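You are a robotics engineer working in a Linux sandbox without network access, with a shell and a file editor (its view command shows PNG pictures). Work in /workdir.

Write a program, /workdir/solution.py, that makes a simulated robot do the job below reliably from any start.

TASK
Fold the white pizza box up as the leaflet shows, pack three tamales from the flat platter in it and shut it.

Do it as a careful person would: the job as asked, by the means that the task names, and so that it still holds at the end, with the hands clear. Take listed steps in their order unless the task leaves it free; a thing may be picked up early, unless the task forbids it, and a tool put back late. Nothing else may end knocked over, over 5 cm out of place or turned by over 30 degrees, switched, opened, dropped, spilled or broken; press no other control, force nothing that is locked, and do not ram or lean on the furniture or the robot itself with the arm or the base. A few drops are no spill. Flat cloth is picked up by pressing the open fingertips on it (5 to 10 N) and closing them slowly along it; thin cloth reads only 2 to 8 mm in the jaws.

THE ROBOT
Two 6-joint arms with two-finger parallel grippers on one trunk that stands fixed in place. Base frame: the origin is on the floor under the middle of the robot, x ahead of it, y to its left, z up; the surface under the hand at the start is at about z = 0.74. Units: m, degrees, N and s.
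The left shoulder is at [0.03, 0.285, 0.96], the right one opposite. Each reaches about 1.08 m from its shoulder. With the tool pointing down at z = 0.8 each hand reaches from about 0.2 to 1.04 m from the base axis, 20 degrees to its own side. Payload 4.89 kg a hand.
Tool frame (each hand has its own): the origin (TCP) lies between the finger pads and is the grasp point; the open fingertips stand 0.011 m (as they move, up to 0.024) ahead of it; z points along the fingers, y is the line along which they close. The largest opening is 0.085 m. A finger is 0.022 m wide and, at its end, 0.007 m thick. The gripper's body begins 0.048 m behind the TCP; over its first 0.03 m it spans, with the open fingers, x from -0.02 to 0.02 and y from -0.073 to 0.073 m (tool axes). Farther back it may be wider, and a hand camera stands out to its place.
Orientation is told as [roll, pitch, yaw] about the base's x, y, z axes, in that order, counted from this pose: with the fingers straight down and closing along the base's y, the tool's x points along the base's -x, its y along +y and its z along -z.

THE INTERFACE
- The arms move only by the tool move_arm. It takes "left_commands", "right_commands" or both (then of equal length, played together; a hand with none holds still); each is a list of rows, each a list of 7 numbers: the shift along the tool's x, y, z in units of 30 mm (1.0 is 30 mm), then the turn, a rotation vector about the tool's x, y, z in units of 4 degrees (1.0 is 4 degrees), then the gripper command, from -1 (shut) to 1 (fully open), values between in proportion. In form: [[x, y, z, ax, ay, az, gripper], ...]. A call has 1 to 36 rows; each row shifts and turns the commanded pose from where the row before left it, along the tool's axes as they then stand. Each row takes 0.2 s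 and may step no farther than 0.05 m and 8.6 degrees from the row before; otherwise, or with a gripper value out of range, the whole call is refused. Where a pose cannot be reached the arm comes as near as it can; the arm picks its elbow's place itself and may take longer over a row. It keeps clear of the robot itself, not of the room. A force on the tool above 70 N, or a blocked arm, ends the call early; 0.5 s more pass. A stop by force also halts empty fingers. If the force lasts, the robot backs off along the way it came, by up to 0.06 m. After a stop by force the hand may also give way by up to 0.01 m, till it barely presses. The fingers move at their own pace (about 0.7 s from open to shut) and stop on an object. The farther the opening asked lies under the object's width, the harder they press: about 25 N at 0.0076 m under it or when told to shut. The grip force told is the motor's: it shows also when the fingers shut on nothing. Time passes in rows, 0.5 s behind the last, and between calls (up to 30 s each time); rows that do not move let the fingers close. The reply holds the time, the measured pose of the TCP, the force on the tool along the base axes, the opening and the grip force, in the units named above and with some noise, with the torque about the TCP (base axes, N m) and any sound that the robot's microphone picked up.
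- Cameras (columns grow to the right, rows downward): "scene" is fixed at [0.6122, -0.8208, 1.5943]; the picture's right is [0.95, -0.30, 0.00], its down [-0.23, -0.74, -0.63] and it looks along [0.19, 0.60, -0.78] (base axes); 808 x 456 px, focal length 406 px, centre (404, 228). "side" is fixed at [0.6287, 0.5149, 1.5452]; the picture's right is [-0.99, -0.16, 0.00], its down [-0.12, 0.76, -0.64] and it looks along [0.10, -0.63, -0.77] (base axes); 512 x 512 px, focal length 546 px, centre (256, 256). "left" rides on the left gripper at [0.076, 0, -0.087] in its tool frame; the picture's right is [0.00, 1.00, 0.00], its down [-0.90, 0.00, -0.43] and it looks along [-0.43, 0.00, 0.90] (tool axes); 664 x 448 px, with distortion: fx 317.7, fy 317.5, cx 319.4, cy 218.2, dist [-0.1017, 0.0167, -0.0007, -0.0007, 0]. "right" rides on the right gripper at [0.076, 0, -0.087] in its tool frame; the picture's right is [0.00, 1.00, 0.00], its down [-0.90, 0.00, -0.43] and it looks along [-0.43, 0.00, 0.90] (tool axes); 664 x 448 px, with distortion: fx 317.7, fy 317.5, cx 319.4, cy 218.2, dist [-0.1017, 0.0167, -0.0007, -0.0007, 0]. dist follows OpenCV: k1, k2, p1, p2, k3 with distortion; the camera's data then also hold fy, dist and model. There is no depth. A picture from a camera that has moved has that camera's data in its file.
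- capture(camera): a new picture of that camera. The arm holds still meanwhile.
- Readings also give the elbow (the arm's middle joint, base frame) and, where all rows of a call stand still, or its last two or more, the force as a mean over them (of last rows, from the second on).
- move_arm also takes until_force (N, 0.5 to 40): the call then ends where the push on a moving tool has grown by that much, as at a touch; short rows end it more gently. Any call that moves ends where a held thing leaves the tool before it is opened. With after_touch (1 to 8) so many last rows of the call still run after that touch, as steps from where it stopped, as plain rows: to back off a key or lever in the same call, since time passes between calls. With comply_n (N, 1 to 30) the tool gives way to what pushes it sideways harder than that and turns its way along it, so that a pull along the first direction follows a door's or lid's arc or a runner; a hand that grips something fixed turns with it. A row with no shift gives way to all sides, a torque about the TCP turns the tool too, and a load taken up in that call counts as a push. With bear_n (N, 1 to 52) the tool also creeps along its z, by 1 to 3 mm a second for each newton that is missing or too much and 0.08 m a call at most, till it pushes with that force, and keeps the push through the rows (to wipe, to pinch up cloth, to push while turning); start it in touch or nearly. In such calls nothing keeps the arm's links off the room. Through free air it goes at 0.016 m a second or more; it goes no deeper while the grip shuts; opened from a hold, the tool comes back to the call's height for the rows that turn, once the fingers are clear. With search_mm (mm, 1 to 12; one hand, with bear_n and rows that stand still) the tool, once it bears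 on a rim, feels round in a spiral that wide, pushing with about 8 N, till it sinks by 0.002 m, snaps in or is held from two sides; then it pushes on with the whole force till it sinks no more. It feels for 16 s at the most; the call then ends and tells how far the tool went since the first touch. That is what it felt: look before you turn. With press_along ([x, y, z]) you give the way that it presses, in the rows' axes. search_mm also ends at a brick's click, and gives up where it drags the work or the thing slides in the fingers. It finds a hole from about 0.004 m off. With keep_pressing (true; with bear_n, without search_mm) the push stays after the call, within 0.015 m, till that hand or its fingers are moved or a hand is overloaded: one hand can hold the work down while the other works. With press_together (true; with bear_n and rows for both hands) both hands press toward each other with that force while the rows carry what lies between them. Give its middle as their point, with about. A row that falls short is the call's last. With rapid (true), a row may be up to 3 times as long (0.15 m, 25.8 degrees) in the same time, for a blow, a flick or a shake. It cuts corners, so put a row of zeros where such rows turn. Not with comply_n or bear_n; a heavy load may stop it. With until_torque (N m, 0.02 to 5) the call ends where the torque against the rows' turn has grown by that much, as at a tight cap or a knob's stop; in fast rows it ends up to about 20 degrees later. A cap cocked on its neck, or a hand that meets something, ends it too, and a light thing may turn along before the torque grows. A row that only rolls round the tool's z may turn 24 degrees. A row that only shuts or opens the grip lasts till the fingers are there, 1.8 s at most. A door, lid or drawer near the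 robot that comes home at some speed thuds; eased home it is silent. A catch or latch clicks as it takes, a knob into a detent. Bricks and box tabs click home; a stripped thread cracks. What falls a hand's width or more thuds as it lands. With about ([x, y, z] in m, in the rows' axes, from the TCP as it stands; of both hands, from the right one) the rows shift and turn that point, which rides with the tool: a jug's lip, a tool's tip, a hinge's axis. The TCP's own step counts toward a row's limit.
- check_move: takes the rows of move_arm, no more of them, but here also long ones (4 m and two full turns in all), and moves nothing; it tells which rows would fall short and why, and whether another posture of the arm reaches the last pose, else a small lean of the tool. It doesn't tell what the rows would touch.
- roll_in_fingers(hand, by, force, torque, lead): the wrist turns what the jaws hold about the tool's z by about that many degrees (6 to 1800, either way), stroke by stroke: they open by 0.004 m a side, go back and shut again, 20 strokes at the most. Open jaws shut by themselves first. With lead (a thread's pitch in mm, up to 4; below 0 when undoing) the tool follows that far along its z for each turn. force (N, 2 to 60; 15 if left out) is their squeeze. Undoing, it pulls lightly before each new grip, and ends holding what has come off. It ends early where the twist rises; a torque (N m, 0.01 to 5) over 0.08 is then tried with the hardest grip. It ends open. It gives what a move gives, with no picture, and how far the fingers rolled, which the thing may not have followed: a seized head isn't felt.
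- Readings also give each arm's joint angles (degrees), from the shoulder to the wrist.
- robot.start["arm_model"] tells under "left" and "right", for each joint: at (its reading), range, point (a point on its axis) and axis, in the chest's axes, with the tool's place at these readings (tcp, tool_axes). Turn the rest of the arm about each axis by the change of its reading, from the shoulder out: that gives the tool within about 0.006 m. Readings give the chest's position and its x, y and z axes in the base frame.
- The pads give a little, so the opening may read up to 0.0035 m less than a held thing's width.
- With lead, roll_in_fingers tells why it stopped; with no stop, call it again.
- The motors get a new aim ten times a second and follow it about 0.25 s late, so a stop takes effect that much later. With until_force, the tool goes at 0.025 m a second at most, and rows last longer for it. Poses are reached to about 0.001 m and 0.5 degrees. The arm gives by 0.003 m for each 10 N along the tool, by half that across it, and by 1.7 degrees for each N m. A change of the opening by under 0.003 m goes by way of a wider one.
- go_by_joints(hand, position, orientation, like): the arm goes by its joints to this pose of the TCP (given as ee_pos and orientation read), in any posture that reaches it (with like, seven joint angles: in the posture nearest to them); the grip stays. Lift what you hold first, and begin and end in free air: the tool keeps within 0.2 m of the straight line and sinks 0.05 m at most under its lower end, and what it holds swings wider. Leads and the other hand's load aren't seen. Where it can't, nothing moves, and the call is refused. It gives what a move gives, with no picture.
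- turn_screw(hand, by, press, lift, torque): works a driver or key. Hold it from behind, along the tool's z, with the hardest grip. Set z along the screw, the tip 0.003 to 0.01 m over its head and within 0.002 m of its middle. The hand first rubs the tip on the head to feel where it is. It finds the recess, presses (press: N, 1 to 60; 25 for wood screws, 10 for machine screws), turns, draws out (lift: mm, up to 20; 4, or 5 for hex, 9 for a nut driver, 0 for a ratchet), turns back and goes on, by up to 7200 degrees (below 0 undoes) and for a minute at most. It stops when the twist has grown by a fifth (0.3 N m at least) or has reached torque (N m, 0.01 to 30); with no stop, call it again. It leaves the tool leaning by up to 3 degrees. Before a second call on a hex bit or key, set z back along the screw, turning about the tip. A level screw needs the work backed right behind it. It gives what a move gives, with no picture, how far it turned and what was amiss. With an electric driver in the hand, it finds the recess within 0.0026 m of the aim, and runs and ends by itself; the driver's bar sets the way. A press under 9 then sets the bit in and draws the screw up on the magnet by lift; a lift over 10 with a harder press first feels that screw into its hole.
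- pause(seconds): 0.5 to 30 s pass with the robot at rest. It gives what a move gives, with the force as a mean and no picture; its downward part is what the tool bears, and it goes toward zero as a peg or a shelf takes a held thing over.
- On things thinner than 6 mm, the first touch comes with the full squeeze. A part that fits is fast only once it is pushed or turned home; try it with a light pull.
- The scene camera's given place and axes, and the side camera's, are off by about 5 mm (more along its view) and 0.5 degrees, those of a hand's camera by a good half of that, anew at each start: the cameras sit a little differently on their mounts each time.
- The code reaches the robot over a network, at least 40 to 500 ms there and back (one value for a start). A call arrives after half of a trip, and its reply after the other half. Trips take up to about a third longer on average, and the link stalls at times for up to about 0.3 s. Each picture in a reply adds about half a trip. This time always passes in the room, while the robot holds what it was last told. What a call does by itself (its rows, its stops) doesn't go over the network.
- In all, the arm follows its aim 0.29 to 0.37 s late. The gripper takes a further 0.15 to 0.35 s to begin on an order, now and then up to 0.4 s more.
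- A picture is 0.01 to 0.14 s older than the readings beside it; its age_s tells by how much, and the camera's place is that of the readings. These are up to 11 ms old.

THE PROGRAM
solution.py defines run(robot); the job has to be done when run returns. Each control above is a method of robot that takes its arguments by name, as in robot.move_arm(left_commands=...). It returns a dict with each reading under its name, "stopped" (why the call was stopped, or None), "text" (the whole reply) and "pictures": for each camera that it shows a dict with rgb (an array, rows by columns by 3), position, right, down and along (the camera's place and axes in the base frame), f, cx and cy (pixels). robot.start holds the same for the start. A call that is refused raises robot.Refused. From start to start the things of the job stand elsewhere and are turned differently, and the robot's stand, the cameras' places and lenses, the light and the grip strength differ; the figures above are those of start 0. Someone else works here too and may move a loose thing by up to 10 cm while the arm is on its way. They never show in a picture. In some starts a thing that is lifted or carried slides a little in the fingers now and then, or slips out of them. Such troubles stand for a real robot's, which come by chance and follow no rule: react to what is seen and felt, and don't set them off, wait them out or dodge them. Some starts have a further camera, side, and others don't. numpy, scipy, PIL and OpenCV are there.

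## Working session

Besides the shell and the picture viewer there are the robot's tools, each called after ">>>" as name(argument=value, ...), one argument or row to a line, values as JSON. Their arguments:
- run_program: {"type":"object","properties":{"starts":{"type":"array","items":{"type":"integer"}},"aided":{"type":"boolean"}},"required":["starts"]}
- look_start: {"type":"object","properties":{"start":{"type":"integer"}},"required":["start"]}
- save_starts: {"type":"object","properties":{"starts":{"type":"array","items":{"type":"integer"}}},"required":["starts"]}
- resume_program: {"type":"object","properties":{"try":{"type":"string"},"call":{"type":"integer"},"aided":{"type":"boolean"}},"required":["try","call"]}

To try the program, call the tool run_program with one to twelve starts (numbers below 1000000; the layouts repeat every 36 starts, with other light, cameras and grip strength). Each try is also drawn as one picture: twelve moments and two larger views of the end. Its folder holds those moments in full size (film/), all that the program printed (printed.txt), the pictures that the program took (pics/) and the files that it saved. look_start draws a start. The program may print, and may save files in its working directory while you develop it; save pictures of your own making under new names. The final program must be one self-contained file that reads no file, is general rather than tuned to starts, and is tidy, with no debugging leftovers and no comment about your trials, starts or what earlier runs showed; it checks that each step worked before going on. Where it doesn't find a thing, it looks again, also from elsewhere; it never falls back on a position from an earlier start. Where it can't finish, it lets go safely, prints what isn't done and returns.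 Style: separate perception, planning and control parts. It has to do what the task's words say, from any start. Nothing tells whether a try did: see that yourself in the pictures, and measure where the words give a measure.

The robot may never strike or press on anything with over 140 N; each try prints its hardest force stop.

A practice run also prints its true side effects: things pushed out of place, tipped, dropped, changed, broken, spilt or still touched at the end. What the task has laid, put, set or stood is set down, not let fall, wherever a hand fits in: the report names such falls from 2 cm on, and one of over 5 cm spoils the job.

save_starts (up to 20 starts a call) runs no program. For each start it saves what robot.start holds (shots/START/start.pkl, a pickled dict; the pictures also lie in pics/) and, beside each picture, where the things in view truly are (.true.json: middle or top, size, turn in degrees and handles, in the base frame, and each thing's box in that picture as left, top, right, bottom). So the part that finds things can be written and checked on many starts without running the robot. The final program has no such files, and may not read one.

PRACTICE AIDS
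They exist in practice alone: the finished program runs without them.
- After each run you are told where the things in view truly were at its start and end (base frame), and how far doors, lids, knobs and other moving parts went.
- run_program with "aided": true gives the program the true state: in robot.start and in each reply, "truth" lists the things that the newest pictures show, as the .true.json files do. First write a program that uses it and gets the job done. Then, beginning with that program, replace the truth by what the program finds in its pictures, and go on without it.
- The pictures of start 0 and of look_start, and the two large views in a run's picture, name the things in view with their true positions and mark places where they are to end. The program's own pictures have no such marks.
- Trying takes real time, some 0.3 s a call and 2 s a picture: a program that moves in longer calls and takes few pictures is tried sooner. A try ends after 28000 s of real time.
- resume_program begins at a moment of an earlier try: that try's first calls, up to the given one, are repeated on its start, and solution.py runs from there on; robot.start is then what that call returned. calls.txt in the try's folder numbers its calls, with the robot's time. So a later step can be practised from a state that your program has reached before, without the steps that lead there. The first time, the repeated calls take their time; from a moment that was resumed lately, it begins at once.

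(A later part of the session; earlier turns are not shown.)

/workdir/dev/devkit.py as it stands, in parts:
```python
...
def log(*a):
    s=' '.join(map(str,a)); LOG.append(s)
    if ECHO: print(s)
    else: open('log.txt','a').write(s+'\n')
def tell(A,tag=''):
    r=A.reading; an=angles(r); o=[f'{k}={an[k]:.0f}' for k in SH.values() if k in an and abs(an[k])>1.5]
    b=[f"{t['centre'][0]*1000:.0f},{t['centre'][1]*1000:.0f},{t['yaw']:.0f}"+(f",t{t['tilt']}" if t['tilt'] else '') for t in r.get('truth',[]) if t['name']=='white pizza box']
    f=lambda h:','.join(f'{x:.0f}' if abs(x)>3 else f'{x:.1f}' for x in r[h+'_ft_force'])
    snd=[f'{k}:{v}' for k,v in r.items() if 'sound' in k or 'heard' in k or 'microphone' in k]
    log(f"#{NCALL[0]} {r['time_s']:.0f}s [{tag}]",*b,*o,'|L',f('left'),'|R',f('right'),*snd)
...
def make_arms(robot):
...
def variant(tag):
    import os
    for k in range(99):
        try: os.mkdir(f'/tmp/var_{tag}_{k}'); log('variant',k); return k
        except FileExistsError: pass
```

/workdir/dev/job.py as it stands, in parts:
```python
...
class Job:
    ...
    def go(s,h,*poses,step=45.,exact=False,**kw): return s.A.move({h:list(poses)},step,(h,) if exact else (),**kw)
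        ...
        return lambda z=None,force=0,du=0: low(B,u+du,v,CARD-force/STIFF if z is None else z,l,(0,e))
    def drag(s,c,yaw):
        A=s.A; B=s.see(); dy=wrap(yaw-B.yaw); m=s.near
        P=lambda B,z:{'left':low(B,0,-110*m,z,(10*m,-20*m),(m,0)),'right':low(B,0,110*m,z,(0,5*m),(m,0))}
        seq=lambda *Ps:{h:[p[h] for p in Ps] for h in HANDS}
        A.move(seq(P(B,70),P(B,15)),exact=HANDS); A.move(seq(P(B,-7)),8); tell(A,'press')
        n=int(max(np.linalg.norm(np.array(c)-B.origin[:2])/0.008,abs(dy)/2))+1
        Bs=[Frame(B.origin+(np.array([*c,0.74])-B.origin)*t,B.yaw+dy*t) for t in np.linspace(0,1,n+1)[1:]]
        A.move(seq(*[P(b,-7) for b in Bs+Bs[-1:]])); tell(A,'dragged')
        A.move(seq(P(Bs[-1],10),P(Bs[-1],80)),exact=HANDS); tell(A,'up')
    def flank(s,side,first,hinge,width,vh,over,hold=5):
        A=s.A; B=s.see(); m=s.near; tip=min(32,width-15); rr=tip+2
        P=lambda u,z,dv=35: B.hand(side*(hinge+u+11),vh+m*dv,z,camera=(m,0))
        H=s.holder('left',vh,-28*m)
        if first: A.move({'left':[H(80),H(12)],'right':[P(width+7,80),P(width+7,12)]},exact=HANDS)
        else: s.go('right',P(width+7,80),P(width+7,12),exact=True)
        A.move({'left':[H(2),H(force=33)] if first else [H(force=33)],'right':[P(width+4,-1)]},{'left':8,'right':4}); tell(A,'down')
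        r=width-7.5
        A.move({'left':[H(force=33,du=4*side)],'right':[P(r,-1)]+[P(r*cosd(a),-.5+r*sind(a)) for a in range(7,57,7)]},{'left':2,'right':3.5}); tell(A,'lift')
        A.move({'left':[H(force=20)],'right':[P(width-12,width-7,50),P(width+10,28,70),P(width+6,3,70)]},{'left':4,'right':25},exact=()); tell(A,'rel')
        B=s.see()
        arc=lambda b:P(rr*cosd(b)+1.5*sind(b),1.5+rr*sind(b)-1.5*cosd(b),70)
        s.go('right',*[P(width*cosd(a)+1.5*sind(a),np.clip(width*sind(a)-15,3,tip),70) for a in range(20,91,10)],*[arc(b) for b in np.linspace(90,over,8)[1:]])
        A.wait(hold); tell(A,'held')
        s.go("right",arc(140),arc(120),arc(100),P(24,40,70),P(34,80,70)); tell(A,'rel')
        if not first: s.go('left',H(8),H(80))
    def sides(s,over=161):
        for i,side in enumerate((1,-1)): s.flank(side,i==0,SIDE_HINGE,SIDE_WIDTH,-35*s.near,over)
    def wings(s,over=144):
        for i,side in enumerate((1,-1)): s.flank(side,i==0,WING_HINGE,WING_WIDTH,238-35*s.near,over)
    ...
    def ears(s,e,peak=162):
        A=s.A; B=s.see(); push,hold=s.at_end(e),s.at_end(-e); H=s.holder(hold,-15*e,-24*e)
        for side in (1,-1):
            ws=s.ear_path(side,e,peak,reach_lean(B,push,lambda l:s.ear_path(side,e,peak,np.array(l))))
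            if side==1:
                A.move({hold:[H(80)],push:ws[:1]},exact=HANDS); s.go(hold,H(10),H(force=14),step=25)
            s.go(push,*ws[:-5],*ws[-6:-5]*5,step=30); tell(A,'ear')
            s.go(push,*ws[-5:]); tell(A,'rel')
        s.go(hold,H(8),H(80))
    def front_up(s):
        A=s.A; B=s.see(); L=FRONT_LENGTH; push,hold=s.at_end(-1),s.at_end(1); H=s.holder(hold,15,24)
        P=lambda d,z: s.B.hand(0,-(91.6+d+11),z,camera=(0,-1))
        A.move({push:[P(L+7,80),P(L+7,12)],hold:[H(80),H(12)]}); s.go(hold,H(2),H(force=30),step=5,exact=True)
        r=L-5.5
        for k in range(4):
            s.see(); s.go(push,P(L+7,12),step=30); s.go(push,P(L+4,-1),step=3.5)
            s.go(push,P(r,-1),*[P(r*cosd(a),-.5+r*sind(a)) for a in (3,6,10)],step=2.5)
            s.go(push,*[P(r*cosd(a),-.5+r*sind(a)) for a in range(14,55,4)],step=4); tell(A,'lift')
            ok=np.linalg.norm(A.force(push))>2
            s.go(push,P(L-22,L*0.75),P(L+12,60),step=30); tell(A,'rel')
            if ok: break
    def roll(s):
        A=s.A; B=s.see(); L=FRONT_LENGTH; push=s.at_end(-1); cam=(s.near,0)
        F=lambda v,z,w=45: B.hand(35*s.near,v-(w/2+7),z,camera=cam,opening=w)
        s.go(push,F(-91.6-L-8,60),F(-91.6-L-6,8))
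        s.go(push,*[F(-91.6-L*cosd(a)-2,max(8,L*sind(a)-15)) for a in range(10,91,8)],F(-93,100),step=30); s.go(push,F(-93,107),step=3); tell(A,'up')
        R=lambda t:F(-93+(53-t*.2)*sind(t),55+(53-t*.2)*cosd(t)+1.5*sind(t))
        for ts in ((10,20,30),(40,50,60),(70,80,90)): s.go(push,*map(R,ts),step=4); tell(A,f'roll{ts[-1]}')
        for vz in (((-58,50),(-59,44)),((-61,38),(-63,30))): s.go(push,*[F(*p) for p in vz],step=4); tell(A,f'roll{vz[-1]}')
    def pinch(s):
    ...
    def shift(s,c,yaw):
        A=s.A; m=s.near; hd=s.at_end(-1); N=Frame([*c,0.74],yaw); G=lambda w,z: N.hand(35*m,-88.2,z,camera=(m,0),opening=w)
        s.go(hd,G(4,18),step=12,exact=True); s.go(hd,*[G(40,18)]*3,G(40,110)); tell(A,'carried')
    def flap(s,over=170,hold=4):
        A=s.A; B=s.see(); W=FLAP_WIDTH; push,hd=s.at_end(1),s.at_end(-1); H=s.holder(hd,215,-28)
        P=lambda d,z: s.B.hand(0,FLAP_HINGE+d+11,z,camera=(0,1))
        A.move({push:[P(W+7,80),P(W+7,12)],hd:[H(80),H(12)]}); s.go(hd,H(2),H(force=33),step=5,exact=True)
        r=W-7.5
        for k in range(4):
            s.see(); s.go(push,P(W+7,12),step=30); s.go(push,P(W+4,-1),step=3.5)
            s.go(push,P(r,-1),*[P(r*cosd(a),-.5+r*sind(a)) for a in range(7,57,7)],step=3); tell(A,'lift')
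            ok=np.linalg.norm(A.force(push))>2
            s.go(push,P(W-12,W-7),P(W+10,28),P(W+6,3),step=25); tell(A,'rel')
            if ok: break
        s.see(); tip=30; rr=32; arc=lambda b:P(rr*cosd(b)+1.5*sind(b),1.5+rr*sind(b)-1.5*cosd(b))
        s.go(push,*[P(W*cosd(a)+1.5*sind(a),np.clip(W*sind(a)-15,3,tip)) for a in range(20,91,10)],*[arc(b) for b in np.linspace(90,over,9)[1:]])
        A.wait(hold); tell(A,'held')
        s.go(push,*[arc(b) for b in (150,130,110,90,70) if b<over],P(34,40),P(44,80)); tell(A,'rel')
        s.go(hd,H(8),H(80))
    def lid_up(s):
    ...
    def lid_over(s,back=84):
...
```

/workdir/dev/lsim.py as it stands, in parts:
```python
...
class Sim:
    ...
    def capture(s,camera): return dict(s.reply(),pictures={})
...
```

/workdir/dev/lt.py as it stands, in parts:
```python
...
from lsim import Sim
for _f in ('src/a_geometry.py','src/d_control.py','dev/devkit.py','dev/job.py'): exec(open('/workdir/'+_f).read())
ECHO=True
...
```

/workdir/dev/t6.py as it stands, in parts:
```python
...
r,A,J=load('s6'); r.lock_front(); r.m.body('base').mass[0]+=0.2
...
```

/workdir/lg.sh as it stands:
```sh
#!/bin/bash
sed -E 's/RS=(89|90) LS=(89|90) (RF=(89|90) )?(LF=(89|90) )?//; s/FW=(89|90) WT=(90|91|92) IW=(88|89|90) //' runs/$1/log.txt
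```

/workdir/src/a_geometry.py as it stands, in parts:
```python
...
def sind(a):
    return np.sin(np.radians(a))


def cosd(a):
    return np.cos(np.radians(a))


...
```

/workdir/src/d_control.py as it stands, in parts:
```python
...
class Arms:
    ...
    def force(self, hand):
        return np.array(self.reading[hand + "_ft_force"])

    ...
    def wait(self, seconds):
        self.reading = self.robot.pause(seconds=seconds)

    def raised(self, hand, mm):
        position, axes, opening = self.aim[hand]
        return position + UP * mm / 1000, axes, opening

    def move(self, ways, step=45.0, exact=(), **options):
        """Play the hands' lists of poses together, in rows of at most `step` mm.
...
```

```bash
cd /workdir && ./lg.sh 024_start0 | cut -c1-400; ./lg.sh 024_start72 | cut -c1-400 | tail -12; ls runs/024_start0 runs/024_start36; cat runs/024_start0/printed.txt | tail -20; tail -5 runs/024_start0/calls.txt | cut -c1-400
```

```text
variant 1
#2 5s [press] 751,-257,-171 |L -1.0,0.8,11 |R -2.7,-0.1,20
#3 9s [dragged] 686,-212,-178 |L 2.1,-3,14 |R 8,-4,22
#4 11s [up] 684,-211,-178 |L -0.5,-0.4,-0.7 |R 0.1,0.5,-1.0
#6 18s [down] 684,-211,-178 |L -10,6,36 |R 0.4,-0.9,0.0
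#7 {'stopped': 'stopped in row 6 (left hand): the force on the tool passed its limit at 70 N (the readings are from after the stop); the commanded pose is now the measured one', 'stops so far': '1, the hardest at 70 N', 'stopped in row 6 (left hand)': 'the force on the tool passed its limit at 70 N (the readings are from after the stop); the commanded pose is now the measured one'}
#10 34s [held] 685,-209,-178 RS=154 RF=-55 RB=-55 |L 2.9,1.0,21 |R -7,-0.5,9
#11 35s [rel] 685,-209,-178 RS=88 RF=-26 RB=-26 |L 3.0,1.9,22 |R -0.1,-0.5,-0.4
#13 40s [down] 685,-209,-178 RS=88 RF=-26 RB=-26 |L -13,6,38 |R -0.5,0.1,0.4
#14 45s [lift] 687,-209,-178 RS=88 LS=58 RF=-26 RB=-26 |L -17,6,38 |R 11,-0.6,8
#15 46s [rel] 687,-209,-178 RS=88 LS=26 RF=-26 RB=-26 |L 0.0,0.8,21 |R 0.1,0.1,-0.4
#17 56s [held] 686,-209,-178 RS=88 LS=146 RF=-26 LF=-26 RB=-26 LB=-26 |L -1.1,-0.4,20 |R 5,-2.0,11
#18 58s [rel] 686,-209,-178 RS=88 LS=84 RF=-26 LF=-10 RB=-26 LB=-10 |L -1.1,-0.5,21 |R 0.7,-0.8,0.2
#22 68s [ear] 687,-209,-178 RS=82 LS=84 RF=-26 LF=-10 RB=161 LB=-10 |L -2.2,2.8,16 |R -0.3,0.4,-0.4
#23 70s [rel] 687,-209,-178 RS=81 LS=84 RF=-26 LF=-10 RB=86 |L -1.5,1.6,16 |R 0.6,-0.1,0.1
#24 76s [ear] 687,-209,-178 RS=81 LS=79 RF=-26 LF=-10 RB=86 LB=158 |L -1.4,0.2,17 |R -0.3,-0.6,-0.4
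#25 78s [rel] 687,-209,-178 RS=81 LS=79 RF=-26 LF=-10 RB=86 LB=84 |L -2.5,0.9,15 |R 0.0,-0.2,-0.2
#28 {'stopped': 'stopped in row 4 (right hand): the force on the tool passed its limit at 70 N (the readings are from after the stop); the commanded pose is now the measured one', 'stops so far': '1, the hardest at 70 N', 'stopped in row 4 (right hand)': 'the force on the tool passed its limit at 70 N (the readings are from after the stop); the commanded pose is now the measured one'}
runs/024_start0:
calls.txt
film
film.png
log.txt
pics
printed.txt
resid.txt
solution.py
states.txt

runs/024_start36:
calls.txt
film
film.png
log.txt
pics
printed.txt
resid.txt
solution.py
states.txt
Traceback (most recent call last):
  File "solution.py", line 407, in run
    J.drag((0.665,-0.195),178); J.sides(); J.ears(1); J.ears(-1); J.front_up(); J.roll(); J.pinch()
                                ~~~~~~~^^
  File "solution.py", line 297, in sides
    for i,side in enumerate((1,-1)): s.flank(side,i==0,SIDE_HINGE,SIDE_WIDTH,-35*s.near,over)
                                     ~~~~~~~^^^^^^^^^^^^^^^^^^^^^^^^^^^^^^^^^^^^^^^^^^^^^^^^^
  File "solution.py", line 288, in flank
    A.move({'left':[H(force=33,du=4*side)],'right':[P(r,-1)]+[P(r*cosd(a),-.5+r*sind(a)) for a in range(7,57,7)]},{'left':2,'right':3.5}); tell(A,'lift')
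    ~~~~~~^^^^^^^^^^^^^^^^^^^^^^^^^^^^^^^^^^^^^^^^^^^^^^^^^^^^^^^^^^^^^^^^^^^^^^^^^^^^^^^^^^^^^^^^^^^^^^^^^^^^^^^^^^^^^^^^^^^^^^^^^^^^^^^
  File "solution.py", line 220, in _m
    try: return _move(s,*a,**k)
                ~~~~~^^^^^^^^^^
  File "solution.py", line 146, in move
    raise Trouble(stopped)
<run_path>.Trouble: stopped in row 6 (left hand): the force on the tool passed its limit at 70 N (the readings are from after the stop); the commanded pose is now the measured one
3 9.0 s move_arm
4 11.1 s move_arm
5 15.2 s move_arm
6 17.8 s move_arm
7 19.4 s move_arm
```

```bash
cd /workdir && cat runs/024_start0/resid.txt runs/024_start72/resid.txt; ls runs/024_start0/film runs/024_start0/pics; grep -h "passed its limit\|hardest" runs/*/log.txt runs/*/printed.txt | grep -v Trouble | cut -c1-220 | sort | uniq -c; tail -2 runs/024_start72/states.txt; tail -4 runs/024_start72/calls.txt
```

```text
7 left [ 5.   0.2 20.2] [-0.87 -1.08 -0.02]
7 right [-25.1  -1.6 -39.3] [-0.03  0.9  -0.2 ]
28 right [1.9 0.  8.3] [-0.1  -0.1  -0.13]
runs/024_start0/film:
00_0s.png
01_0s.png
02_5s.png
03_5s.png
04_5s.png
05_11s.png
06_11s.png
07_18s.png
08_18s.png
09_18s.png
10_20s.png
11_20s.png

runs/024_start0/pics:
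000_left.json
000_left.png
000_right.json
000_right.png
000_scene.json
000_scene.png
000_side.json
000_side.png
      1 #28 {'stopped': 'stopped in row 4 (right hand): the force on the tool passed its limit at 70 N (the readings are from after the stop); the commanded pose is now the measured one', 'stops so far': '1, the hardest at 70 N'
      1 #7 {'stopped': 'stopped in row 6 (left hand): the force on the tool passed its limit at 70 N (the readings are from after the stop); the commanded pose is now the measured one', 'stops so far': '1, the hardest at 70 N', 
      1 #71 {'stopped': 'stopped in row 2 (left hand): the force on the tool passed its limit at 97 N (the readings are from after the stop); the commanded pose is now the measured one', 'stops so far': '1, the hardest at 97 N',
      1 STOPPED stopped in row 15 (left hand): the force on the tool passed its limit at 70 N (the readings are from after the stop); the commanded pose is now the measured one
(27, {'left': ([0.5472586431325714, -0.09832708247741662, 0.8437363520850167], [[-0.9992693996875166, -0.03821867145977912, 2.110823820425743e-17], [-0.0382186714597791, 0.9992693996875165, 1.3991037119758347e-16], [-4.4734131197400034e-17, 9.264298680801554e-17, -1.0]], 0.0), 'right': ([0.687342260101601, -0.23403643162131324, 0.8461583397021064], [[0.034914493709216086, -0.9992693996875165, -0.015544934132367546], [-0.9128780210457793, -0.03821867145977911, 0.40643948115727063], [-0.4067366430758003, 1.1102230246251565e-16, -0.9135454576426009]], 0.0)})
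(28, {'left': ([0.5472586431325714, -0.09832708247741662, 0.8437363520850167], [[-0.9992693996875166, -0.03821867145977912, 2.110823820425743e-17], [-0.0382186714597791, 0.9992693996875165, 1.3991037119758347e-16], [-4.4734131197400034e-17, 9.264298680801554e-17, -1.0]], 0.0), 'right': ([0.6892, -0.234, 0.769], [[0.03350165561942098, -0.9993527826683001, -0.013101711486785461], [-0.9136399365900402, -0.03593702268758492, 0.40493282982255113], [-0.4051415867798625, -0.0015956733617050745, -0.9142525627462128]], 0.0)})
25 77.9 s move_arm
26 79.2 s move_arm
27 83.1 s move_arm
28 84.7 s move_arm
```

View /workdir/runs/024_start72/film.png

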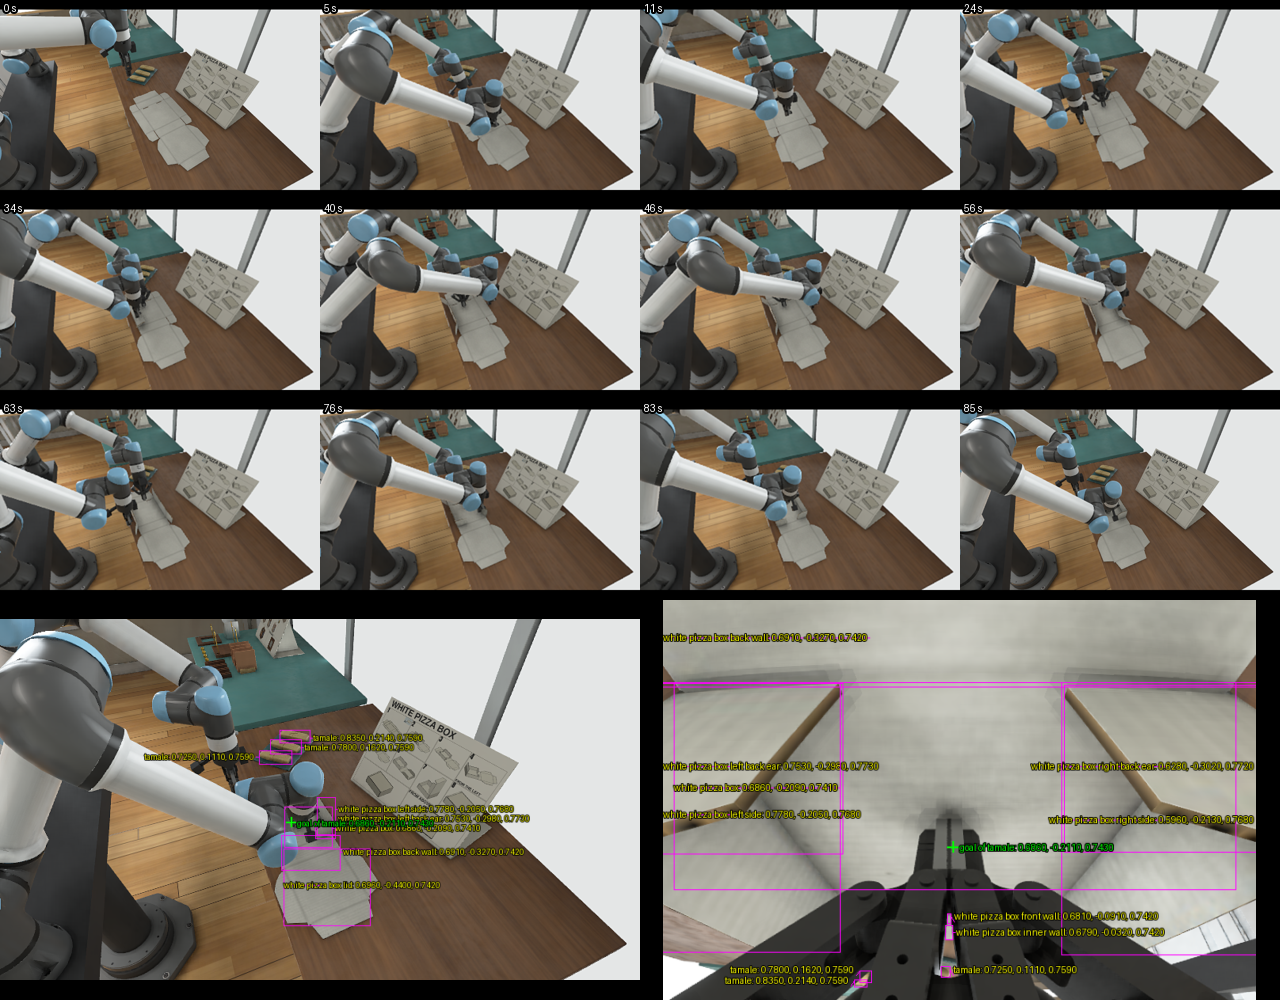

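```bash
cd /workdir && ls runs/024_start36/pics | head -20; ls runs/024_start36/pics | wc -l; ls runs/024_start36/film; grep -n "#12[0-6]" runs/024_start36/log.txt | cut -c1-300; sed -n 118,128p runs/024_start36/calls.txt
```

```text
000_left.json
000_left.png
000_right.json
000_right.png
000_scene.json
000_scene.png
000_side.json
000_side.png
171_scene.json
171_scene.png
10
00_0s.png
01_20s.png
02_50s.png
03_70s.png
04_101s.png
05_126s.png
06_162s.png
07_197s.png
08_249s.png
09_296s.png
10_372s.png
11_415s.png
72:#121 364s [grip 3.1] 675,-128,172 RS=83 LS=84 RF=82 LF=69 FW=15 WT=5 RW=90 LW=88 FL=90 |L -0.4,0.2,-0.2 |R 0.4,0.6,1.1
73:#122 371s [lifted] 676,-128,172,t1 RS=83 LS=84 RF=82 LF=69 FW=14 WT=5 LID=12 RW=90 LW=88 FL=73 |L 0.7,-0.4,-0.1 |R 0.2,-0.2,-1.0
74:#123 375s [rel] 676,-130,172 RS=83 LS=84 RF=82 LF=69 FW=14 WT=5 LID=-2 RW=90 LW=88 FL=84 |L -0.6,1.1,0.3 |R 0.7,-0.8,-0.4
75:#125 383s [back up] 680,-99,172 RS=83 LS=84 RF=82 LF=69 RB=87 LB=86 FW=14 WT=5 BW=12 LW=88 |L -0.5,0.6,0.8 |R 0.1,0.3,0.1
76:#126 386s [lid35] 680,-99,172 RS=83 LS=84 RF=82 LF=69 RB=87 LB=86 FW=14 WT=5 BW=12 |L 0.6,-0.1,0.0 |R 0.1,0.0,0.0
118 355.7 s move_arm
119 357.1 s move_arm
120 361.7 s move_arm
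121 363.6 s move_arm
122 371.3 s move_arm
123 374.6 s move_arm
124 379.3 s move_arm
125 383.4 s move_arm
126 385.8 s move_arm
127 388.3 s move_arm
128 391.3 s move_arm
```

View /workdir/runs/024_start36/film.png

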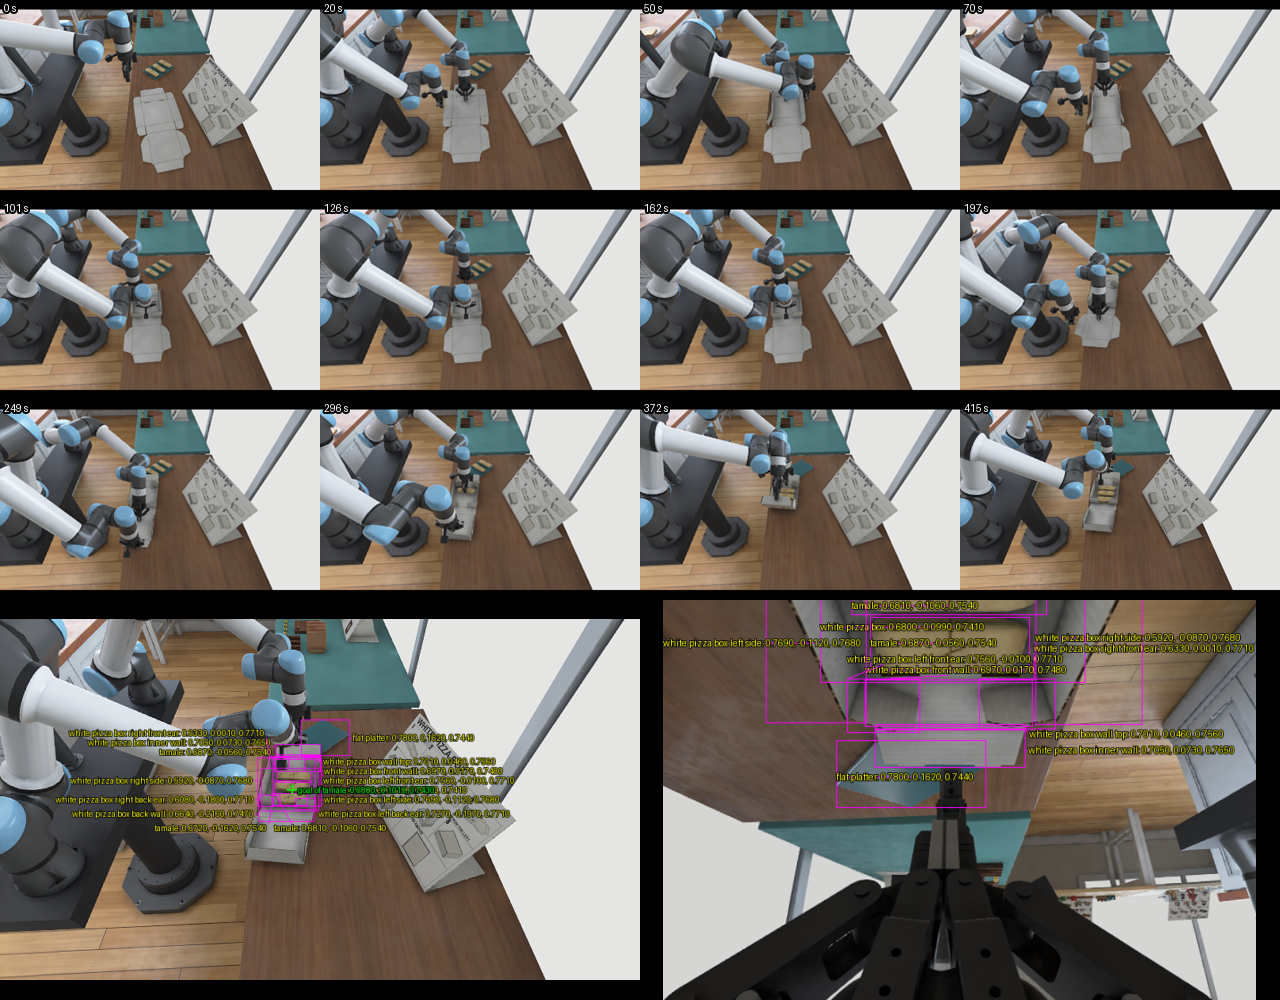

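```bash
cd /workdir && python - <<'E'
import re
s=open('dev/job.py').read()
s=s.replace('''    def drag(s,c,yaw):''','''    def press(s,h,H,force):
        s.go(h,H(8),exact=True); s.go(h,H(force=force*0.7),step=2.5); f=s.A.force(h)[2]
        p=s.A.raised(h,-np.clip((force-f)/2.2,-5,8)); s.go(h,p,step=1.5); return p
    def drag(s,c,yaw):''')
s=s.replace('''        A.move({'left':[H(2),H(force=33)] if first else [H(force=33)],'right':[P(width+4,-1)]},{'left':8,'right':4}); tell(A,'down')
        r=width-7.5
        A.move({'left':[H(force=33,du=4*side)],'right':[P(r,-1)]+[P(r*cosd(a),-.5+r*sind(a)) for a in range(7,57,7)]},{'left':2,'right':3.5}); tell(A,'lift')
        A.move({'left':[H(force=20)],'right':[P(width-12,width-7,50),P(width+10,28,70),P(width+6,3,70)]},{'left':4,'right':25},exact=()); tell(A,'rel')
''','''        if first: s.press('left',H,26)
        for k in range(4):
            r=width-9-k
            s.go('right',P(width+7,12),step=30); s.go('right',P(width+4,-1),step=3.5)
            s.go('right',P(r,-1),*[P(r*cosd(a),-.5+r*sind(a)) for a in range(7,57,7)],step=3); tell(A,'lift')
            ok=np.linalg.norm(A.force('right'))>2
            s.go('right',P(width-12,width-7,50),P(width+10,28,70),P(width+6,3,70),step=25); tell(A,'rel')
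            if ok: break
''')
s=s.replace("s.go(hold,H(10),H(force=14),step=25)","s.press(hold,H,14)")
s=s.replace("s.go(hold,H(2),H(force=30),step=5,exact=True)","s.press(hold,H,26)")
s=s.replace("s.go(hd,H(2),H(force=33),step=5,exact=True)","s.press(hd,H,28)")
s=s.replace("*[F(-91.6-L*cosd(a)-2,max(8,L*sind(a)-15)) for a in range(10,91,8)],F(-93,100),step=30)","*[F(-91.6-(L-4)*cosd(a)-1.5*sind(a),max(5,(L-4)*sind(a)-18)) for a in (10,13,16,19,22,26,30,35,40,48,56,64,72,80,90)],F(-93,100),step=30)")
open('dev/job.py','w').write(s)
E
cat > dev/e12.py <<'E'
def run(robot):
    A=make_arms(robot); J=Job(A); wing,flap=((155,172),(138,160),(155,160),(138,172))[variant('b')%4]
    try:
        J.drag((0.665,-0.195),178); J.sides(); J.ears(1,170); J.ears(-1); J.front_up(); J.roll(); J.pinch()
        J.shift((0.69,-0.115),180); J.wings(wing); J.flap(flap)
        J.lid_up(); J.lid_over()
        for r in (150,150): J.go('right',A.raised('right',-3),step=2); tell(A,'press')
        A.robot.capture(camera='scene'); A.robot.capture(camera='left')
        for d in (8,10,20,80): J.go('right',A.raised('right',d),step=10); tell(A,'off')
        A.wait(3); tell(A)
    except Trouble as e: tell(A,'TROUBLE'); log(e)
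E
cat dev/t6.py; cat mk.py; cat dev/lt.py
```

```text
exec(open('/workdir/dev/lt.py').read())
r,A,J=load('s6'); r.lock_front(); r.m.body('base').mass[0]+=0.2
r.views=[(-20,15,(0,90,110),0.75)]; r.every=2.5
J.lid_up(); J.lid_over(); print(r.hits); J.go('right',A.raised('right',120),step=10); tell(A); r.snap(); r.frames=r.frames[-12:]; r.film('pics/a.png')
#!/usr/bin/env python3
"""mk.py [try:call] files... -> solution.py"""
import sys,glob,py_compile
a=sys.argv[1:]; res=''
if ':' in a[0]:
    t,c=a.pop(0).split(':'); S={}
    for l in open(f'/workdir/runs/{t}/states.txt'): k,v=eval(l); S[k]=v
    k=max(k for k in S if k<=int(c)); res=f'\nRESUME={(int(c),S[k])!r}\n'
open('/workdir/solution.py','w').write(''.join(open(f).read() for f in a)+res); py_compile.compile('/workdir/solution.py',doraise=True)
import sys,time,pickle; sys.path.insert(0,'/workdir/dev')
from lsim import Sim
for _f in ('src/a_geometry.py','src/d_control.py','dev/devkit.py','dev/job.py'): exec(open('/workdir/'+_f).read())
ECHO=True
def save(r,A,n): r.aim_saved=A.aim; r.save(f'/workdir/dev/{n}.pkl')
def load(n):
    r=pickle.load(open(f'/workdir/dev/{n}.pkl','rb')); r.start=r.reply(); r.hits={}; r.frames=[]; r.every=None; A=make_arms(r); A.aim=r.aim_saved
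    return r,A,Job(A)
```

```bash
cd /workdir && cat > dev/t7.py <<'E'
exec(open('/workdir/dev/lt.py').read())
r=Sim((0.683,-0.208),181); A=make_arms(r); J=Job(A)
J.sides(); J.ears(1,170); J.ears(-1); J.front_up(); J.roll(); print(r.hits)
E
time python dev/t7.py | cut -c1-150; ./mk.py src/a_geometry.py src/d_control.py dev/devkit.py dev/job.py dev/e12.py
```

```text
#7 16s [lift] 688,-207,-178 RS=52 |L 8,1.3,25 |R -12,-0.6,8
#8 18s [rel] 689,-207,-178 RS=21 |L 7,1.0,25 |R 0.0,0.0,0.0
#10 26s [held] 690,-207,-177 RS=139 RF=-5 RB=-6 |L 7,1.2,25 |R -16,-2.2,18
#11 28s [rel] 691,-207,-177 RS=85 |L 6,1.1,25 |R 0.0,0.0,0.0
#15 38s [lift] 686,-207,-178 RS=82 |L -4,1.1,25 |R 0.0,0.0,0.0
#16 40s [rel] 686,-207,-178 RS=82 |L -4,1.1,25 |R 0.0,0.0,0.0
#19 47s [lift] 684,-207,-178 RS=81 LS=49 |L -7,0.8,25 |R 14,-0.2,9
#20 49s [rel] 684,-207,-178 RS=81 LS=19 |L -7,0.6,25 |R 0.0,0.0,0.0
#22 57s [held] 683,-207,-179 RS=81 LS=139 LF=-5 LB=-6 |L -7,0.2,25 |R 16,2.0,18
#23 59s [rel] 682,-208,-179 RS=81 LS=85 |L -6,0.2,25 |R 0.0,0.0,0.0
#29 72s [ear] 687,-207,-179 RS=76 LS=82 RB=169 |L 0.0,-0.2,13 |R 0.7,-0.8,0.0
#30 74s [rel] 687,-207,-179 RS=77 LS=82 RB=99 |L 0.0,-0.2,13 |R 0.0,0.0,0.0
#31 79s [ear] 686,-206,-179 RS=79 LS=75 RB=98 LB=166 |L -1.1,-0.2,13 |R -0.7,-0.9,-0.0
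#32 81s [rel] 686,-206,-179 RS=79 LS=77 RB=98 LB=96 |L -1.1,-0.2,13 |R 0.0,0.0,0.0
#38 95s [ear] 686,-207,-179 RS=79 LS=80 RF=163 RB=97 LB=95 |L 0.6,0.9,0.2 |R -0.1,0.7,13
#39 96s [rel] 686,-207,-179 RS=78 LS=80 RF=94 RB=96 LB=94 |L 0.0,0.0,0.0 |R -0.1,0.7,13
#40 102s [ear] 686,-207,-179 RS=80 LS=80 RF=94 LF=156 RB=96 LB=94 |L -0.5,1.0,0.2 |R -0.5,0.6,13
#41 104s [rel] 686,-207,-179 RS=80 LS=79 RF=93 LF=90 RB=96 LB=94 |L 0.0,0.0,0.0 |R -0.5,0.6,13
#50 123s [lift] 686,-209,-179 RS=81 LS=81 RF=92 LF=88 RB=95 LB=93 FW=41 WT=13 IW=12 |L 0.4,6,4 |R 0.1,-2.6,25
#51 125s [rel] 686,-209,-179 RS=81 LS=81 RF=92 LF=88 RB=95 LB=93 FW=15 |L 0.0,0.0,0.0 |R 0.1,-2.5,25
#54 133s [up] 686,-213,-179 RS=81 LS=81 RF=91 LF=88 RB=95 LB=92 FW=84 WT=6 IW=6 |L 0.0,1.5,-0.3 |R 0.3,-4,25
#55 135s [roll30] 686,-214,-179 RS=81 LS=81 RF=93 LF=91 RB=95 LB=92 FW=90 WT=11 IW=10 |L 0.3,-5,38 |R 0.2,-2.9,23
#56 137s [roll60] 686,-217,-179 RS=81 LS=81 RF=98 LF=98 RB=95 LB=92 FW=92 WT=31 IW=13 |L 0.2,0.9,8 |R 0.1,-1.6,25
#57 139s [roll90] 686,-217,-179 RS=86 LS=86 RF=96 LF=94 RB=95 LB=92 FW=84 WT=77 IW=12 |L -0.1,-0.7,7 |R 0.1,-1.6,25
#58 140s [roll(-59, 44)] 686,-217,-179 RS=91 LS=90 RF=94 LF=91 RB=95 LB=92 FW=83 WT=91 IW=14 |L -0.4,-1.5,17 |R 0.1,-1.5,25
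#59 142s [roll(-63, 30)] 686,-217,-179 RS=91 LS=90 RF=89 LF=89 RB=95 LB=92 FW=89 WT=95 IW=60 |L 0.1,-5,10 |R 0.0,-1.5,25
{('right_backa', 'right back ear0'): np.float64(1.9), ('right_backa', 'left back ear0'): np.float64(2.5), ('left_backb', 'right front ear0'): np.float
real	0m36.240s
user	0m36.008s
sys	0m0.233s
```

>>> run_program(
  starts=[0,36,72,108],
  aided=true,
)

```text
start 0: the program ran to its end; ended at 318 s after 125 calls; force stops 0; side effects: none; picture: runs/025_start0/film.png
truly, at the start (base frame, m): white pizza box middle [0.751, -0.257, 0.741], turned -171.0 degrees; tamale middle [0.725, 0.111, 0.759], turned 137.0 degrees; white pizza box inside top [0.751, -0.258, 0.743], turned -171.0 degrees; tamale middle [0.835, 0.214, 0.759], turned 136.0 degrees; tamale middle [0.78, 0.162, 0.759], turned 131.0 degrees; white pizza box right side middle [0.639, -0.274, 0.741], turned to 0.0 degrees (shut 90.0, open 0.0); white pizza box right back ear middle [0.657, -0.39, 0.741], turned to 0.0 degrees (shut 90.0, open 0.0); white pizza box right front ear middle [0.621, -0.158, 0.741], turned to -0.0 degrees (shut 90.0, open 0.0); flat platter middle [0.78, 0.162, 0.744], turned 133.0 degrees; white pizza box back wall middle [0.769, -0.373, 0.741], turned to -0.0 degrees (shut 90.0, open 0.0); white pizza box front wall middle [0.733, -0.14, 0.741], turned to -0.0 degrees (shut 90.0, open 0.0); white pizza box right lid wing middle [0.685, -0.504, 0.741], turned to 0.0 degrees (shut 90.0, open 0.0); white pizza box wall top middle [0.728, -0.11, 0.741], turned to -0.0 degrees (shut 90.0, open 0.0); white pizza box inner wall middle [0.724, -0.081, 0.741], turned to -0.0 degrees (shut 90.0, open 0.0); white pizza box lid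 middle [0.786, -0.485, 0.741], turned to 0.0 degrees (shut 90.0, open 0.0); white pizza box left side middle [0.863, -0.239, 0.741], turned to 0.0 degrees (shut 90.0, open 0.0)
truly, at the end (base frame, m): white pizza box middle [0.689, -0.173, 0.742], turned -179.0 degrees; tamale middle [0.725, 0.111, 0.759], turned 137.0 degrees; white pizza box inside top [0.689, -0.174, 0.743], turned -179.0 degrees; tamale middle [0.835, 0.214, 0.759], turned 136.0 degrees; tamale middle [0.78, 0.162, 0.759], turned 131.0 degrees; white pizza box inner wall middle [0.686, -0.025, 0.785], turned to 34.3 degrees (shut 90.0, open 0.0); white pizza box wall top middle [0.686, -0.027, 0.756], turned to 42.9 degrees (shut 90.0, open 0.0); white pizza box front wall middle [0.687, -0.055, 0.747], turned to 12.3 degrees (shut 90.0, open 0.0); white pizza box left front ear middle [0.748, -0.079, 0.771], turned to 81.3 degrees (shut 90.0, open 0.0); white pizza box right front ear middle [0.63, -0.084, 0.768], turned to 86.7 degrees (shut 90.0, open 0.0); flat platter middle [0.78, 0.162, 0.744], turned 133.0 degrees; white pizza box left side middle [0.778, -0.171, 0.768], turned to 84.3 degrees (shut 90.0, open 0.0); white pizza box right side middle [0.603, -0.174, 0.768], turned to 89.6 degrees (shut 90.0, open 0.0); white pizza box left back ear middle [0.751, -0.262, 0.771], turned to 86.0 degrees (shut 90.0, open 0.0); white pizza box right back ear middle [0.634, -0.262, 0.768], turned to 90.2 degrees (shut 90.0, open 0.0); white pizza box back wall middle [0.692, -0.291, 0.742], turned to -0.0 degrees (shut 90.0, open 0.0)
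truly, parts that move: white pizza box right side turns from 90 (shut) to 0 (open) degrees: 0 at the start, 0 to 154.9 on the way, 89.6 at the end; white pizza box right back ear turns from 90 (shut) to 0 (open) degrees: 0 at the start, -58.6 to 171.2 on the way, 90.2 at the end; white pizza box right front ear turns from 90 (shut) to 0 (open) degrees: -0 at the start, -58.7 to 164 on the way, 86.7 at the end; white pizza box back wall turns from 90 (shut) to 0 (open) degrees: -0 at the start, -0.5 to 0.2 on the way, -0 at the end; white pizza box front wall turns from 90 (shut) to 0 (open) degrees: -0 at the start, -0.1 to 92 on the way, 12.3 at the end; white pizza box right lid wing turns from 90 (shut) to 0 (open) degrees: 0 at the start, 0 to 131.2 on the way, 76.1 at the end; white pizza box wall top turns from 90 (shut) to 0 (open) degrees: -0 at the start, -0 to 97.5 on the way, 42.9 at the end; white pizza box inner wall turns from 90 (shut) to 0 (open) degrees: -0 at the start, -0 to 78.7 on the way, 34.3 at the end

start 36: the program ran to its end; ended at 366 s after 125 calls; force stops 0; side effects: none; picture: runs/025_start36/film.png
truly, at the start (base frame, m): white pizza box middle [0.751, -0.257, 0.741], turned -171.0 degrees; tamale middle [0.725, 0.111, 0.759], turned 137.0 degrees; white pizza box inside top [0.751, -0.258, 0.743], turned -171.0 degrees; tamale middle [0.835, 0.214, 0.759], turned 136.0 degrees; tamale middle [0.78, 0.162, 0.759], turned 131.0 degrees; white pizza box right front ear middle [0.621, -0.158, 0.741], turned to -0.0 degrees (shut 90.0, open 0.0); white pizza box right side middle [0.639, -0.274, 0.741], turned to 0.0 degrees (shut 90.0, open 0.0); white pizza box front wall middle [0.733, -0.14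, 0.741], turned to -0.0 degrees (shut 90.0, open 0.0); white pizza box wall top middle [0.728, -0.11, 0.741], turned to -0.0 degrees (shut 90.0, open 0.0); white pizza box inner wall middle [0.724, -0.081, 0.741], turned to -0.0 degrees (shut 90.0, open 0.0); white pizza box right back ear middle [0.657, -0.39, 0.741], turned to 0.0 degrees (shut 90.0, open 0.0); flat platter middle [0.78, 0.162, 0.744], turned 133.0 degrees; white pizza box back wall middle [0.769, -0.373, 0.741], turned to -0.0 degrees (shut 90.0, open 0.0); white pizza box left front ear middle [0.845, -0.123, 0.741], turned to -0.0 degrees (shut 90.0, open 0.0); white pizza box left side middle [0.863, -0.239, 0.741], turned to 0.0 degrees (shut 90.0, open 0.0); white pizza box right lid wing middle [0.685, -0.504, 0.741], turned to 0.0 degrees (shut 90.0, open 0.0)
truly, at the end (base frame, m): white pizza box middle [0.692, -0.056, 0.745], turned 173.0 degrees; tamale middle [0.727, 0.119, 0.759], turned 147.0 degrees; white pizza box inside top [0.692, -0.058, 0.746], turned 173.0 degrees; tamale middle [0.835, 0.214, 0.759], turned 136.0 degrees; tamale middle [0.78, 0.163, 0.759], turned 131.0 degrees; white pizza box inner wall middle [0.707, 0.071, 0.797], turned to 48.0 degrees (shut 90.0, open 0.0); white pizza box lid flap middle [0.676, -0.197, 0.917], turned to 90.9 degrees (shut 90.0, open 0.0); white pizza box right front ear middle [0.635, 0.039, 0.782], turned to 86.8 degrees (shut 90.0, open 0.0); white pizza box front wall middle [0.706, 0.059, 0.758], turned to 21.1 degrees (shut 90.0, open 0.0); white pizza box wall top middle [0.708, 0.084, 0.772], turned to 51.5 degrees (shut 90.0, open 0.0); white pizza box left front ear middle [0.771, 0.023, 0.783], turned to 87.8 degrees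 (shut 90.0, open 0.0); white pizza box right side middle [0.597, -0.046, 0.77], turned to 71.0 degrees (shut 90.0, open 0.0); white pizza box lid middle [0.674, -0.209, 0.829], turned to 82.2 degrees (shut 90.0, open 0.0); white pizza box left side middle [0.787, -0.069, 0.769], turned to 68.6 degrees (shut 90.0, open 0.0); white pizza box left lid wing middle [0.776, -0.224, 0.832], turned to -6.1 degrees (shut 90.0, open 0.0); white pizza box left back ear middle [0.75, -0.153, 0.777], turned to 89.9 degrees (shut 90.0, open 0.0)
truly, parts that move: white pizza box right front ear turns from 90 (shut) to 0 (open) degrees: -0 at the start, -46.9 to 160.8 on the way, 86.8 at the end; white pizza box right side turns from 90 (shut) to 0 (open) degrees: 0 at the start, 0 to 151.5 on the way, 71 at the end; white pizza box front wall turns from 90 (shut) to 0 (open) degrees: -0 at the start, -0.1 to 92.4 on the way, 21.1 at the end; white pizza box wall top turns from 90 (shut) to 0 (open) degrees: -0 at the start, -0 to 97.4 on the way, 51.5 at the end; white pizza box inner wall turns from 90 (shut) to 0 (open) degrees: -0 at the start, -0 to 86.6 on the way, 48 at the end; white pizza box right back ear turns from 90 (shut) to 0 (open) degrees: 0 at the start, -46.8 to 170.4 on the way, 99.2 at the end; white pizza box back wall turns from 90 (shut) to 0 (open) degrees: -0 at the start, -0.1 to 17.2 on the way, 6.6 at the end; white pizza box left front ear turns from 90 (shut) to 0 (open) degrees: -0 at the start, -27.9 to 159.4 on the way, 87.8 at the end

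start 72: the program ran to its end; ended at 156 s after 61 calls; force stops 0; side effects: tamale box is still touched; tamale box front is still touched; tamale box inner is still touched; picture: runs/025_start72/film.png
truly, at the start (base frame, m): white pizza box middle [0.751, -0.257, 0.741], turned -171.0 degrees; tamale middle [0.725, 0.111, 0.759], turned 137.0 degrees; white pizza box inside top [0.751, -0.258, 0.743], turned -171.0 degrees; tamale middle [0.835, 0.214, 0.759], turned 136.0 degrees; tamale middle [0.78, 0.162, 0.759], turned 131.0 degrees; white pizza box right front ear middle [0.621, -0.158, 0.741], turned to -0.0 degrees (shut 90.0, open 0.0); white pizza box right side middle [0.639, -0.274, 0.741], turned to 0.0 degrees (shut 90.0, open 0.0); white pizza box front wall middle [0.733, -0.14, 0.741], turned to -0.0 degrees (shut 90.0, open 0.0); white pizza box wall top middle [0.728, -0.11, 0.741], turned to -0.0 degrees (shut 90.0, open 0.0); flat platter middle [0.78, 0.162, 0.744], turned 133.0 degrees; white pizza box inner wall middle [0.724, -0.081, 0.741], turned to -0.0 degrees (shut 90.0, open 0.0); white pizza box right back ear middle [0.657, -0.39, 0.741], turned to 0.0 degrees (shut 90.0, open 0.0); white pizza box back wall middle [0.769, -0.373, 0.741], turned to -0.0 degrees (shut 90.0, open 0.0); white pizza box left front ear middle [0.845, -0.123, 0.741], turned to -0.0 degrees (shut 90.0, open 0.0); white pizza box left side middle [0.863, -0.239, 0.741], turned to 0.0 degrees (shut 90.0, open 0.0); white pizza box left back ear middle [0.881, -0.355, 0.741], turned to 0.0 degrees (shut 90.0, open 0.0)
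truly, at the end (base frame, m): white pizza box middle [0.683, -0.207, 0.742], turned -179.0 degrees; tamale middle [0.725, 0.111, 0.759], turned 137.0 degrees; white pizza box inside top [0.683, -0.208, 0.743], turned -179.0 degrees; tamale middle [0.835, 0.214, 0.759], turned 136.0 degrees; tamale middle [0.78, 0.162, 0.759], turned 131.0 degrees; white pizza box right front ear middle [0.623, -0.12, 0.769], turned to 89.9 degrees (shut 90.0, open 0.0); white pizza box inner wall middle [0.681, -0.124, 0.773], turned to 125.0 degrees (shut 90.0, open 0.0); white pizza box front wall middle [0.681, -0.115, 0.768], turned to 90.5 degrees (shut 90.0, open 0.0); white pizza box wall top middle [0.681, -0.118, 0.797], turned to 46.7 degrees (shut 90.0, open 0.0); white pizza box right back ear middle [0.626, -0.296, 0.769], turned to 89.9 degrees (shut 90.0, open 0.0); white pizza box left back ear middle [0.743, -0.294, 0.769], turned to 88.6 degrees (shut 90.0, open 0.0); white pizza box right side middle [0.595, -0.208, 0.768], turned to 87.7 degrees (shut 90.0, open 0.0); white pizza box left side middle [0.77, -0.205, 0.768], turned to 87.7 degrees (shut 90.0, open 0.0); white pizza box left front ear middle [0.739, -0.117, 0.769], turned to 89.9 degrees (shut 90.0, open 0.0); white pizza box back wall middle [0.685, -0.325, 0.742], turned to -0.2 degrees (shut 90.0, open 0.0); white pizza box lid middle [0.687, -0.438, 0.742], turned to 0.0 degrees (shut 90.0, open 0.0)
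truly, parts that move: white pizza box right front ear turns from 90 (shut) to 0 (open) degrees: -0 at the start, -52.4 to 158.3 on the way, 89.9 at the end; white pizza box right side turns from 90 (shut) to 0 (open) degrees: 0 at the start, 0 to 153.1 on the way, 87.7 at the end; white pizza box front wall turns from 90 (shut) to 0 (open) degrees: -0 at the start, -0.1 to 91.6 on the way, 90.5 at the end; white pizza box wall top turns from 90 (shut) to 0 (open) degrees: -0 at the start, -0 to 50.7 on the way, 46.7 at the end; white pizza box inner wall turns from 90 (shut) to 0 (open) degrees: -0 at the start, -0.1 to 125.1 on the way, 125 at the end; white pizza box right back ear turns from 90 (shut) to 0 (open) degrees: 0 at the start, -52.4 to 168.7 on the way, 89.9 at the end; white pizza box back wall turns from 90 (shut) to 0 (open) degrees: -0 at the start, -0.2 to 0.1 on the way, -0.2 at the end; white pizza box left front ear turns from 90 (shut) to 0 (open) degrees: -0 at the start, -27.9 to 157.8 on the way, 89.9 at the end

start 108: the program ran to its end; ended at 395 s after 137 calls; force stops 0; side effects: none; picture: runs/025_start108/film.png
truly, at the start (base frame, m): white pizza box middle [0.751, -0.257, 0.741], turned -171.0 degrees; tamale middle [0.725, 0.111, 0.759], turned 137.0 degrees; white pizza box inside top [0.751, -0.258, 0.743], turned -171.0 degrees; tamale middle [0.835, 0.214, 0.759], turned 136.0 degrees; tamale middle [0.78, 0.162, 0.759], turned 131.0 degrees; white pizza box right front ear middle [0.621, -0.158, 0.741], turned to -0.0 degrees (shut 90.0, open 0.0); white pizza box right side middle [0.639, -0.274, 0.741], turned to 0.0 degrees (shut 90.0, open 0.0); white pizza box right back ear middle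 [0.657, -0.39, 0.741], turned to 0.0 degrees (shut 90.0, open 0.0); white pizza box front wall middle [0.733, -0.14, 0.741], turned to -0.0 degrees (shut 90.0, open 0.0); white pizza box wall top middle [0.728, -0.11, 0.741], turned to -0.0 degrees (shut 90.0, open 0.0); white pizza box inner wall middle [0.724, -0.081, 0.741], turned to -0.0 degrees (shut 90.0, open 0.0); white pizza box back wall middle [0.769, -0.373, 0.741], turned to -0.0 degrees (shut 90.0, open 0.0); flat platter middle [0.78, 0.162, 0.744], turned 133.0 degrees; white pizza box left front ear middle [0.845, -0.123, 0.741], turned to -0.0 degrees (shut 90.0, open 0.0); white pizza box left side middle [0.863, -0.239, 0.741], turned to 0.0 degrees (shut 90.0, open 0.0); white pizza box right lid wing middle [0.685, -0.504, 0.741], turned to 0.0 degrees (shut 90.0, open 0.0)
truly, at the end (base frame, m): white pizza box middle [0.694, -0.115, 0.741], turned -179.0 degrees; tamale middle [0.725, 0.111, 0.759], turned 137.0 degrees; white pizza box inside top [0.694, -0.116, 0.743], turned -179.0 degrees; tamale middle [0.835, 0.214, 0.759], turned 136.0 degrees; tamale middle [0.78, 0.162, 0.759], turned 131.0 degrees; white pizza box wall top middle [0.692, -0.026, 0.795], turned to 77.9 degrees (shut 90.0, open 0.0); white pizza box front wall middle [0.692, -0.023, 0.768], turned to 89.6 degrees (shut 90.0, open 0.0); white pizza box inner wall middle [0.692, -0.03, 0.77], turned to 101.1 degrees (shut 90.0, open 0.0); white pizza box right front ear middle [0.635, -0.027, 0.768], turned to 89.6 degrees (shut 90.0, open 0.0); white pizza box left front ear middle [0.75, -0.025, 0.769], turned to 89.6 degrees (shut 90.0, open 0.0); flat platter middle [0.78, 0.162, 0.744], turned 133.0 degrees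; white pizza box right side middle [0.607, -0.116, 0.768], turned to 89.4 degrees (shut 90.0, open 0.0); white pizza box left side middle [0.781, -0.113, 0.768], turned to 88.6 degrees (shut 90.0, open 0.0); white pizza box right back ear middle [0.638, -0.203, 0.768], turned to 92.4 degrees (shut 90.0, open 0.0); white pizza box left back ear middle [0.753, -0.203, 0.769], turned to 88.3 degrees (shut 90.0, open 0.0); white pizza box back wall middle [0.696, -0.233, 0.745], turned to 7.4 degrees (shut 90.0, open 0.0)
truly, parts that move: white pizza box right front ear turns from 90 (shut) to 0 (open) degrees: -0 at the start, -51 to 161.8 on the way, 89.6 at the end; white pizza box right side turns from 90 (shut) to 0 (open) degrees: 0 at the start, 0 to 152.7 on the way, 89.4 at the end; white pizza box right back ear turns from 90 (shut) to 0 (open) degrees: 0 at the start, -50.9 to 171.5 on the way, 92.4 at the end; white pizza box front wall turns from 90 (shut) to 0 (open) degrees: -0 at the start, -0.1 to 91.9 on the way, 89.6 at the end; white pizza box wall top turns from 90 (shut) to 0 (open) degrees: -0 at the start, -0.1 to 97.2 on the way, 77.9 at the end; white pizza box inner wall turns from 90 (shut) to 0 (open) degrees: -0 at the start, -0 to 110.1 on the way, 101.1 at the end; white pizza box back wall turns from 90 (shut) to 0 (open) degrees: -0 at the start, -0.3 to 7.4 on the way, 7.4 at the end; white pizza box left front ear turns from 90 (shut) to 0 (open) degrees: -0 at the start, -27.7 to 159.9 on the way, 89.6 at the end
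```

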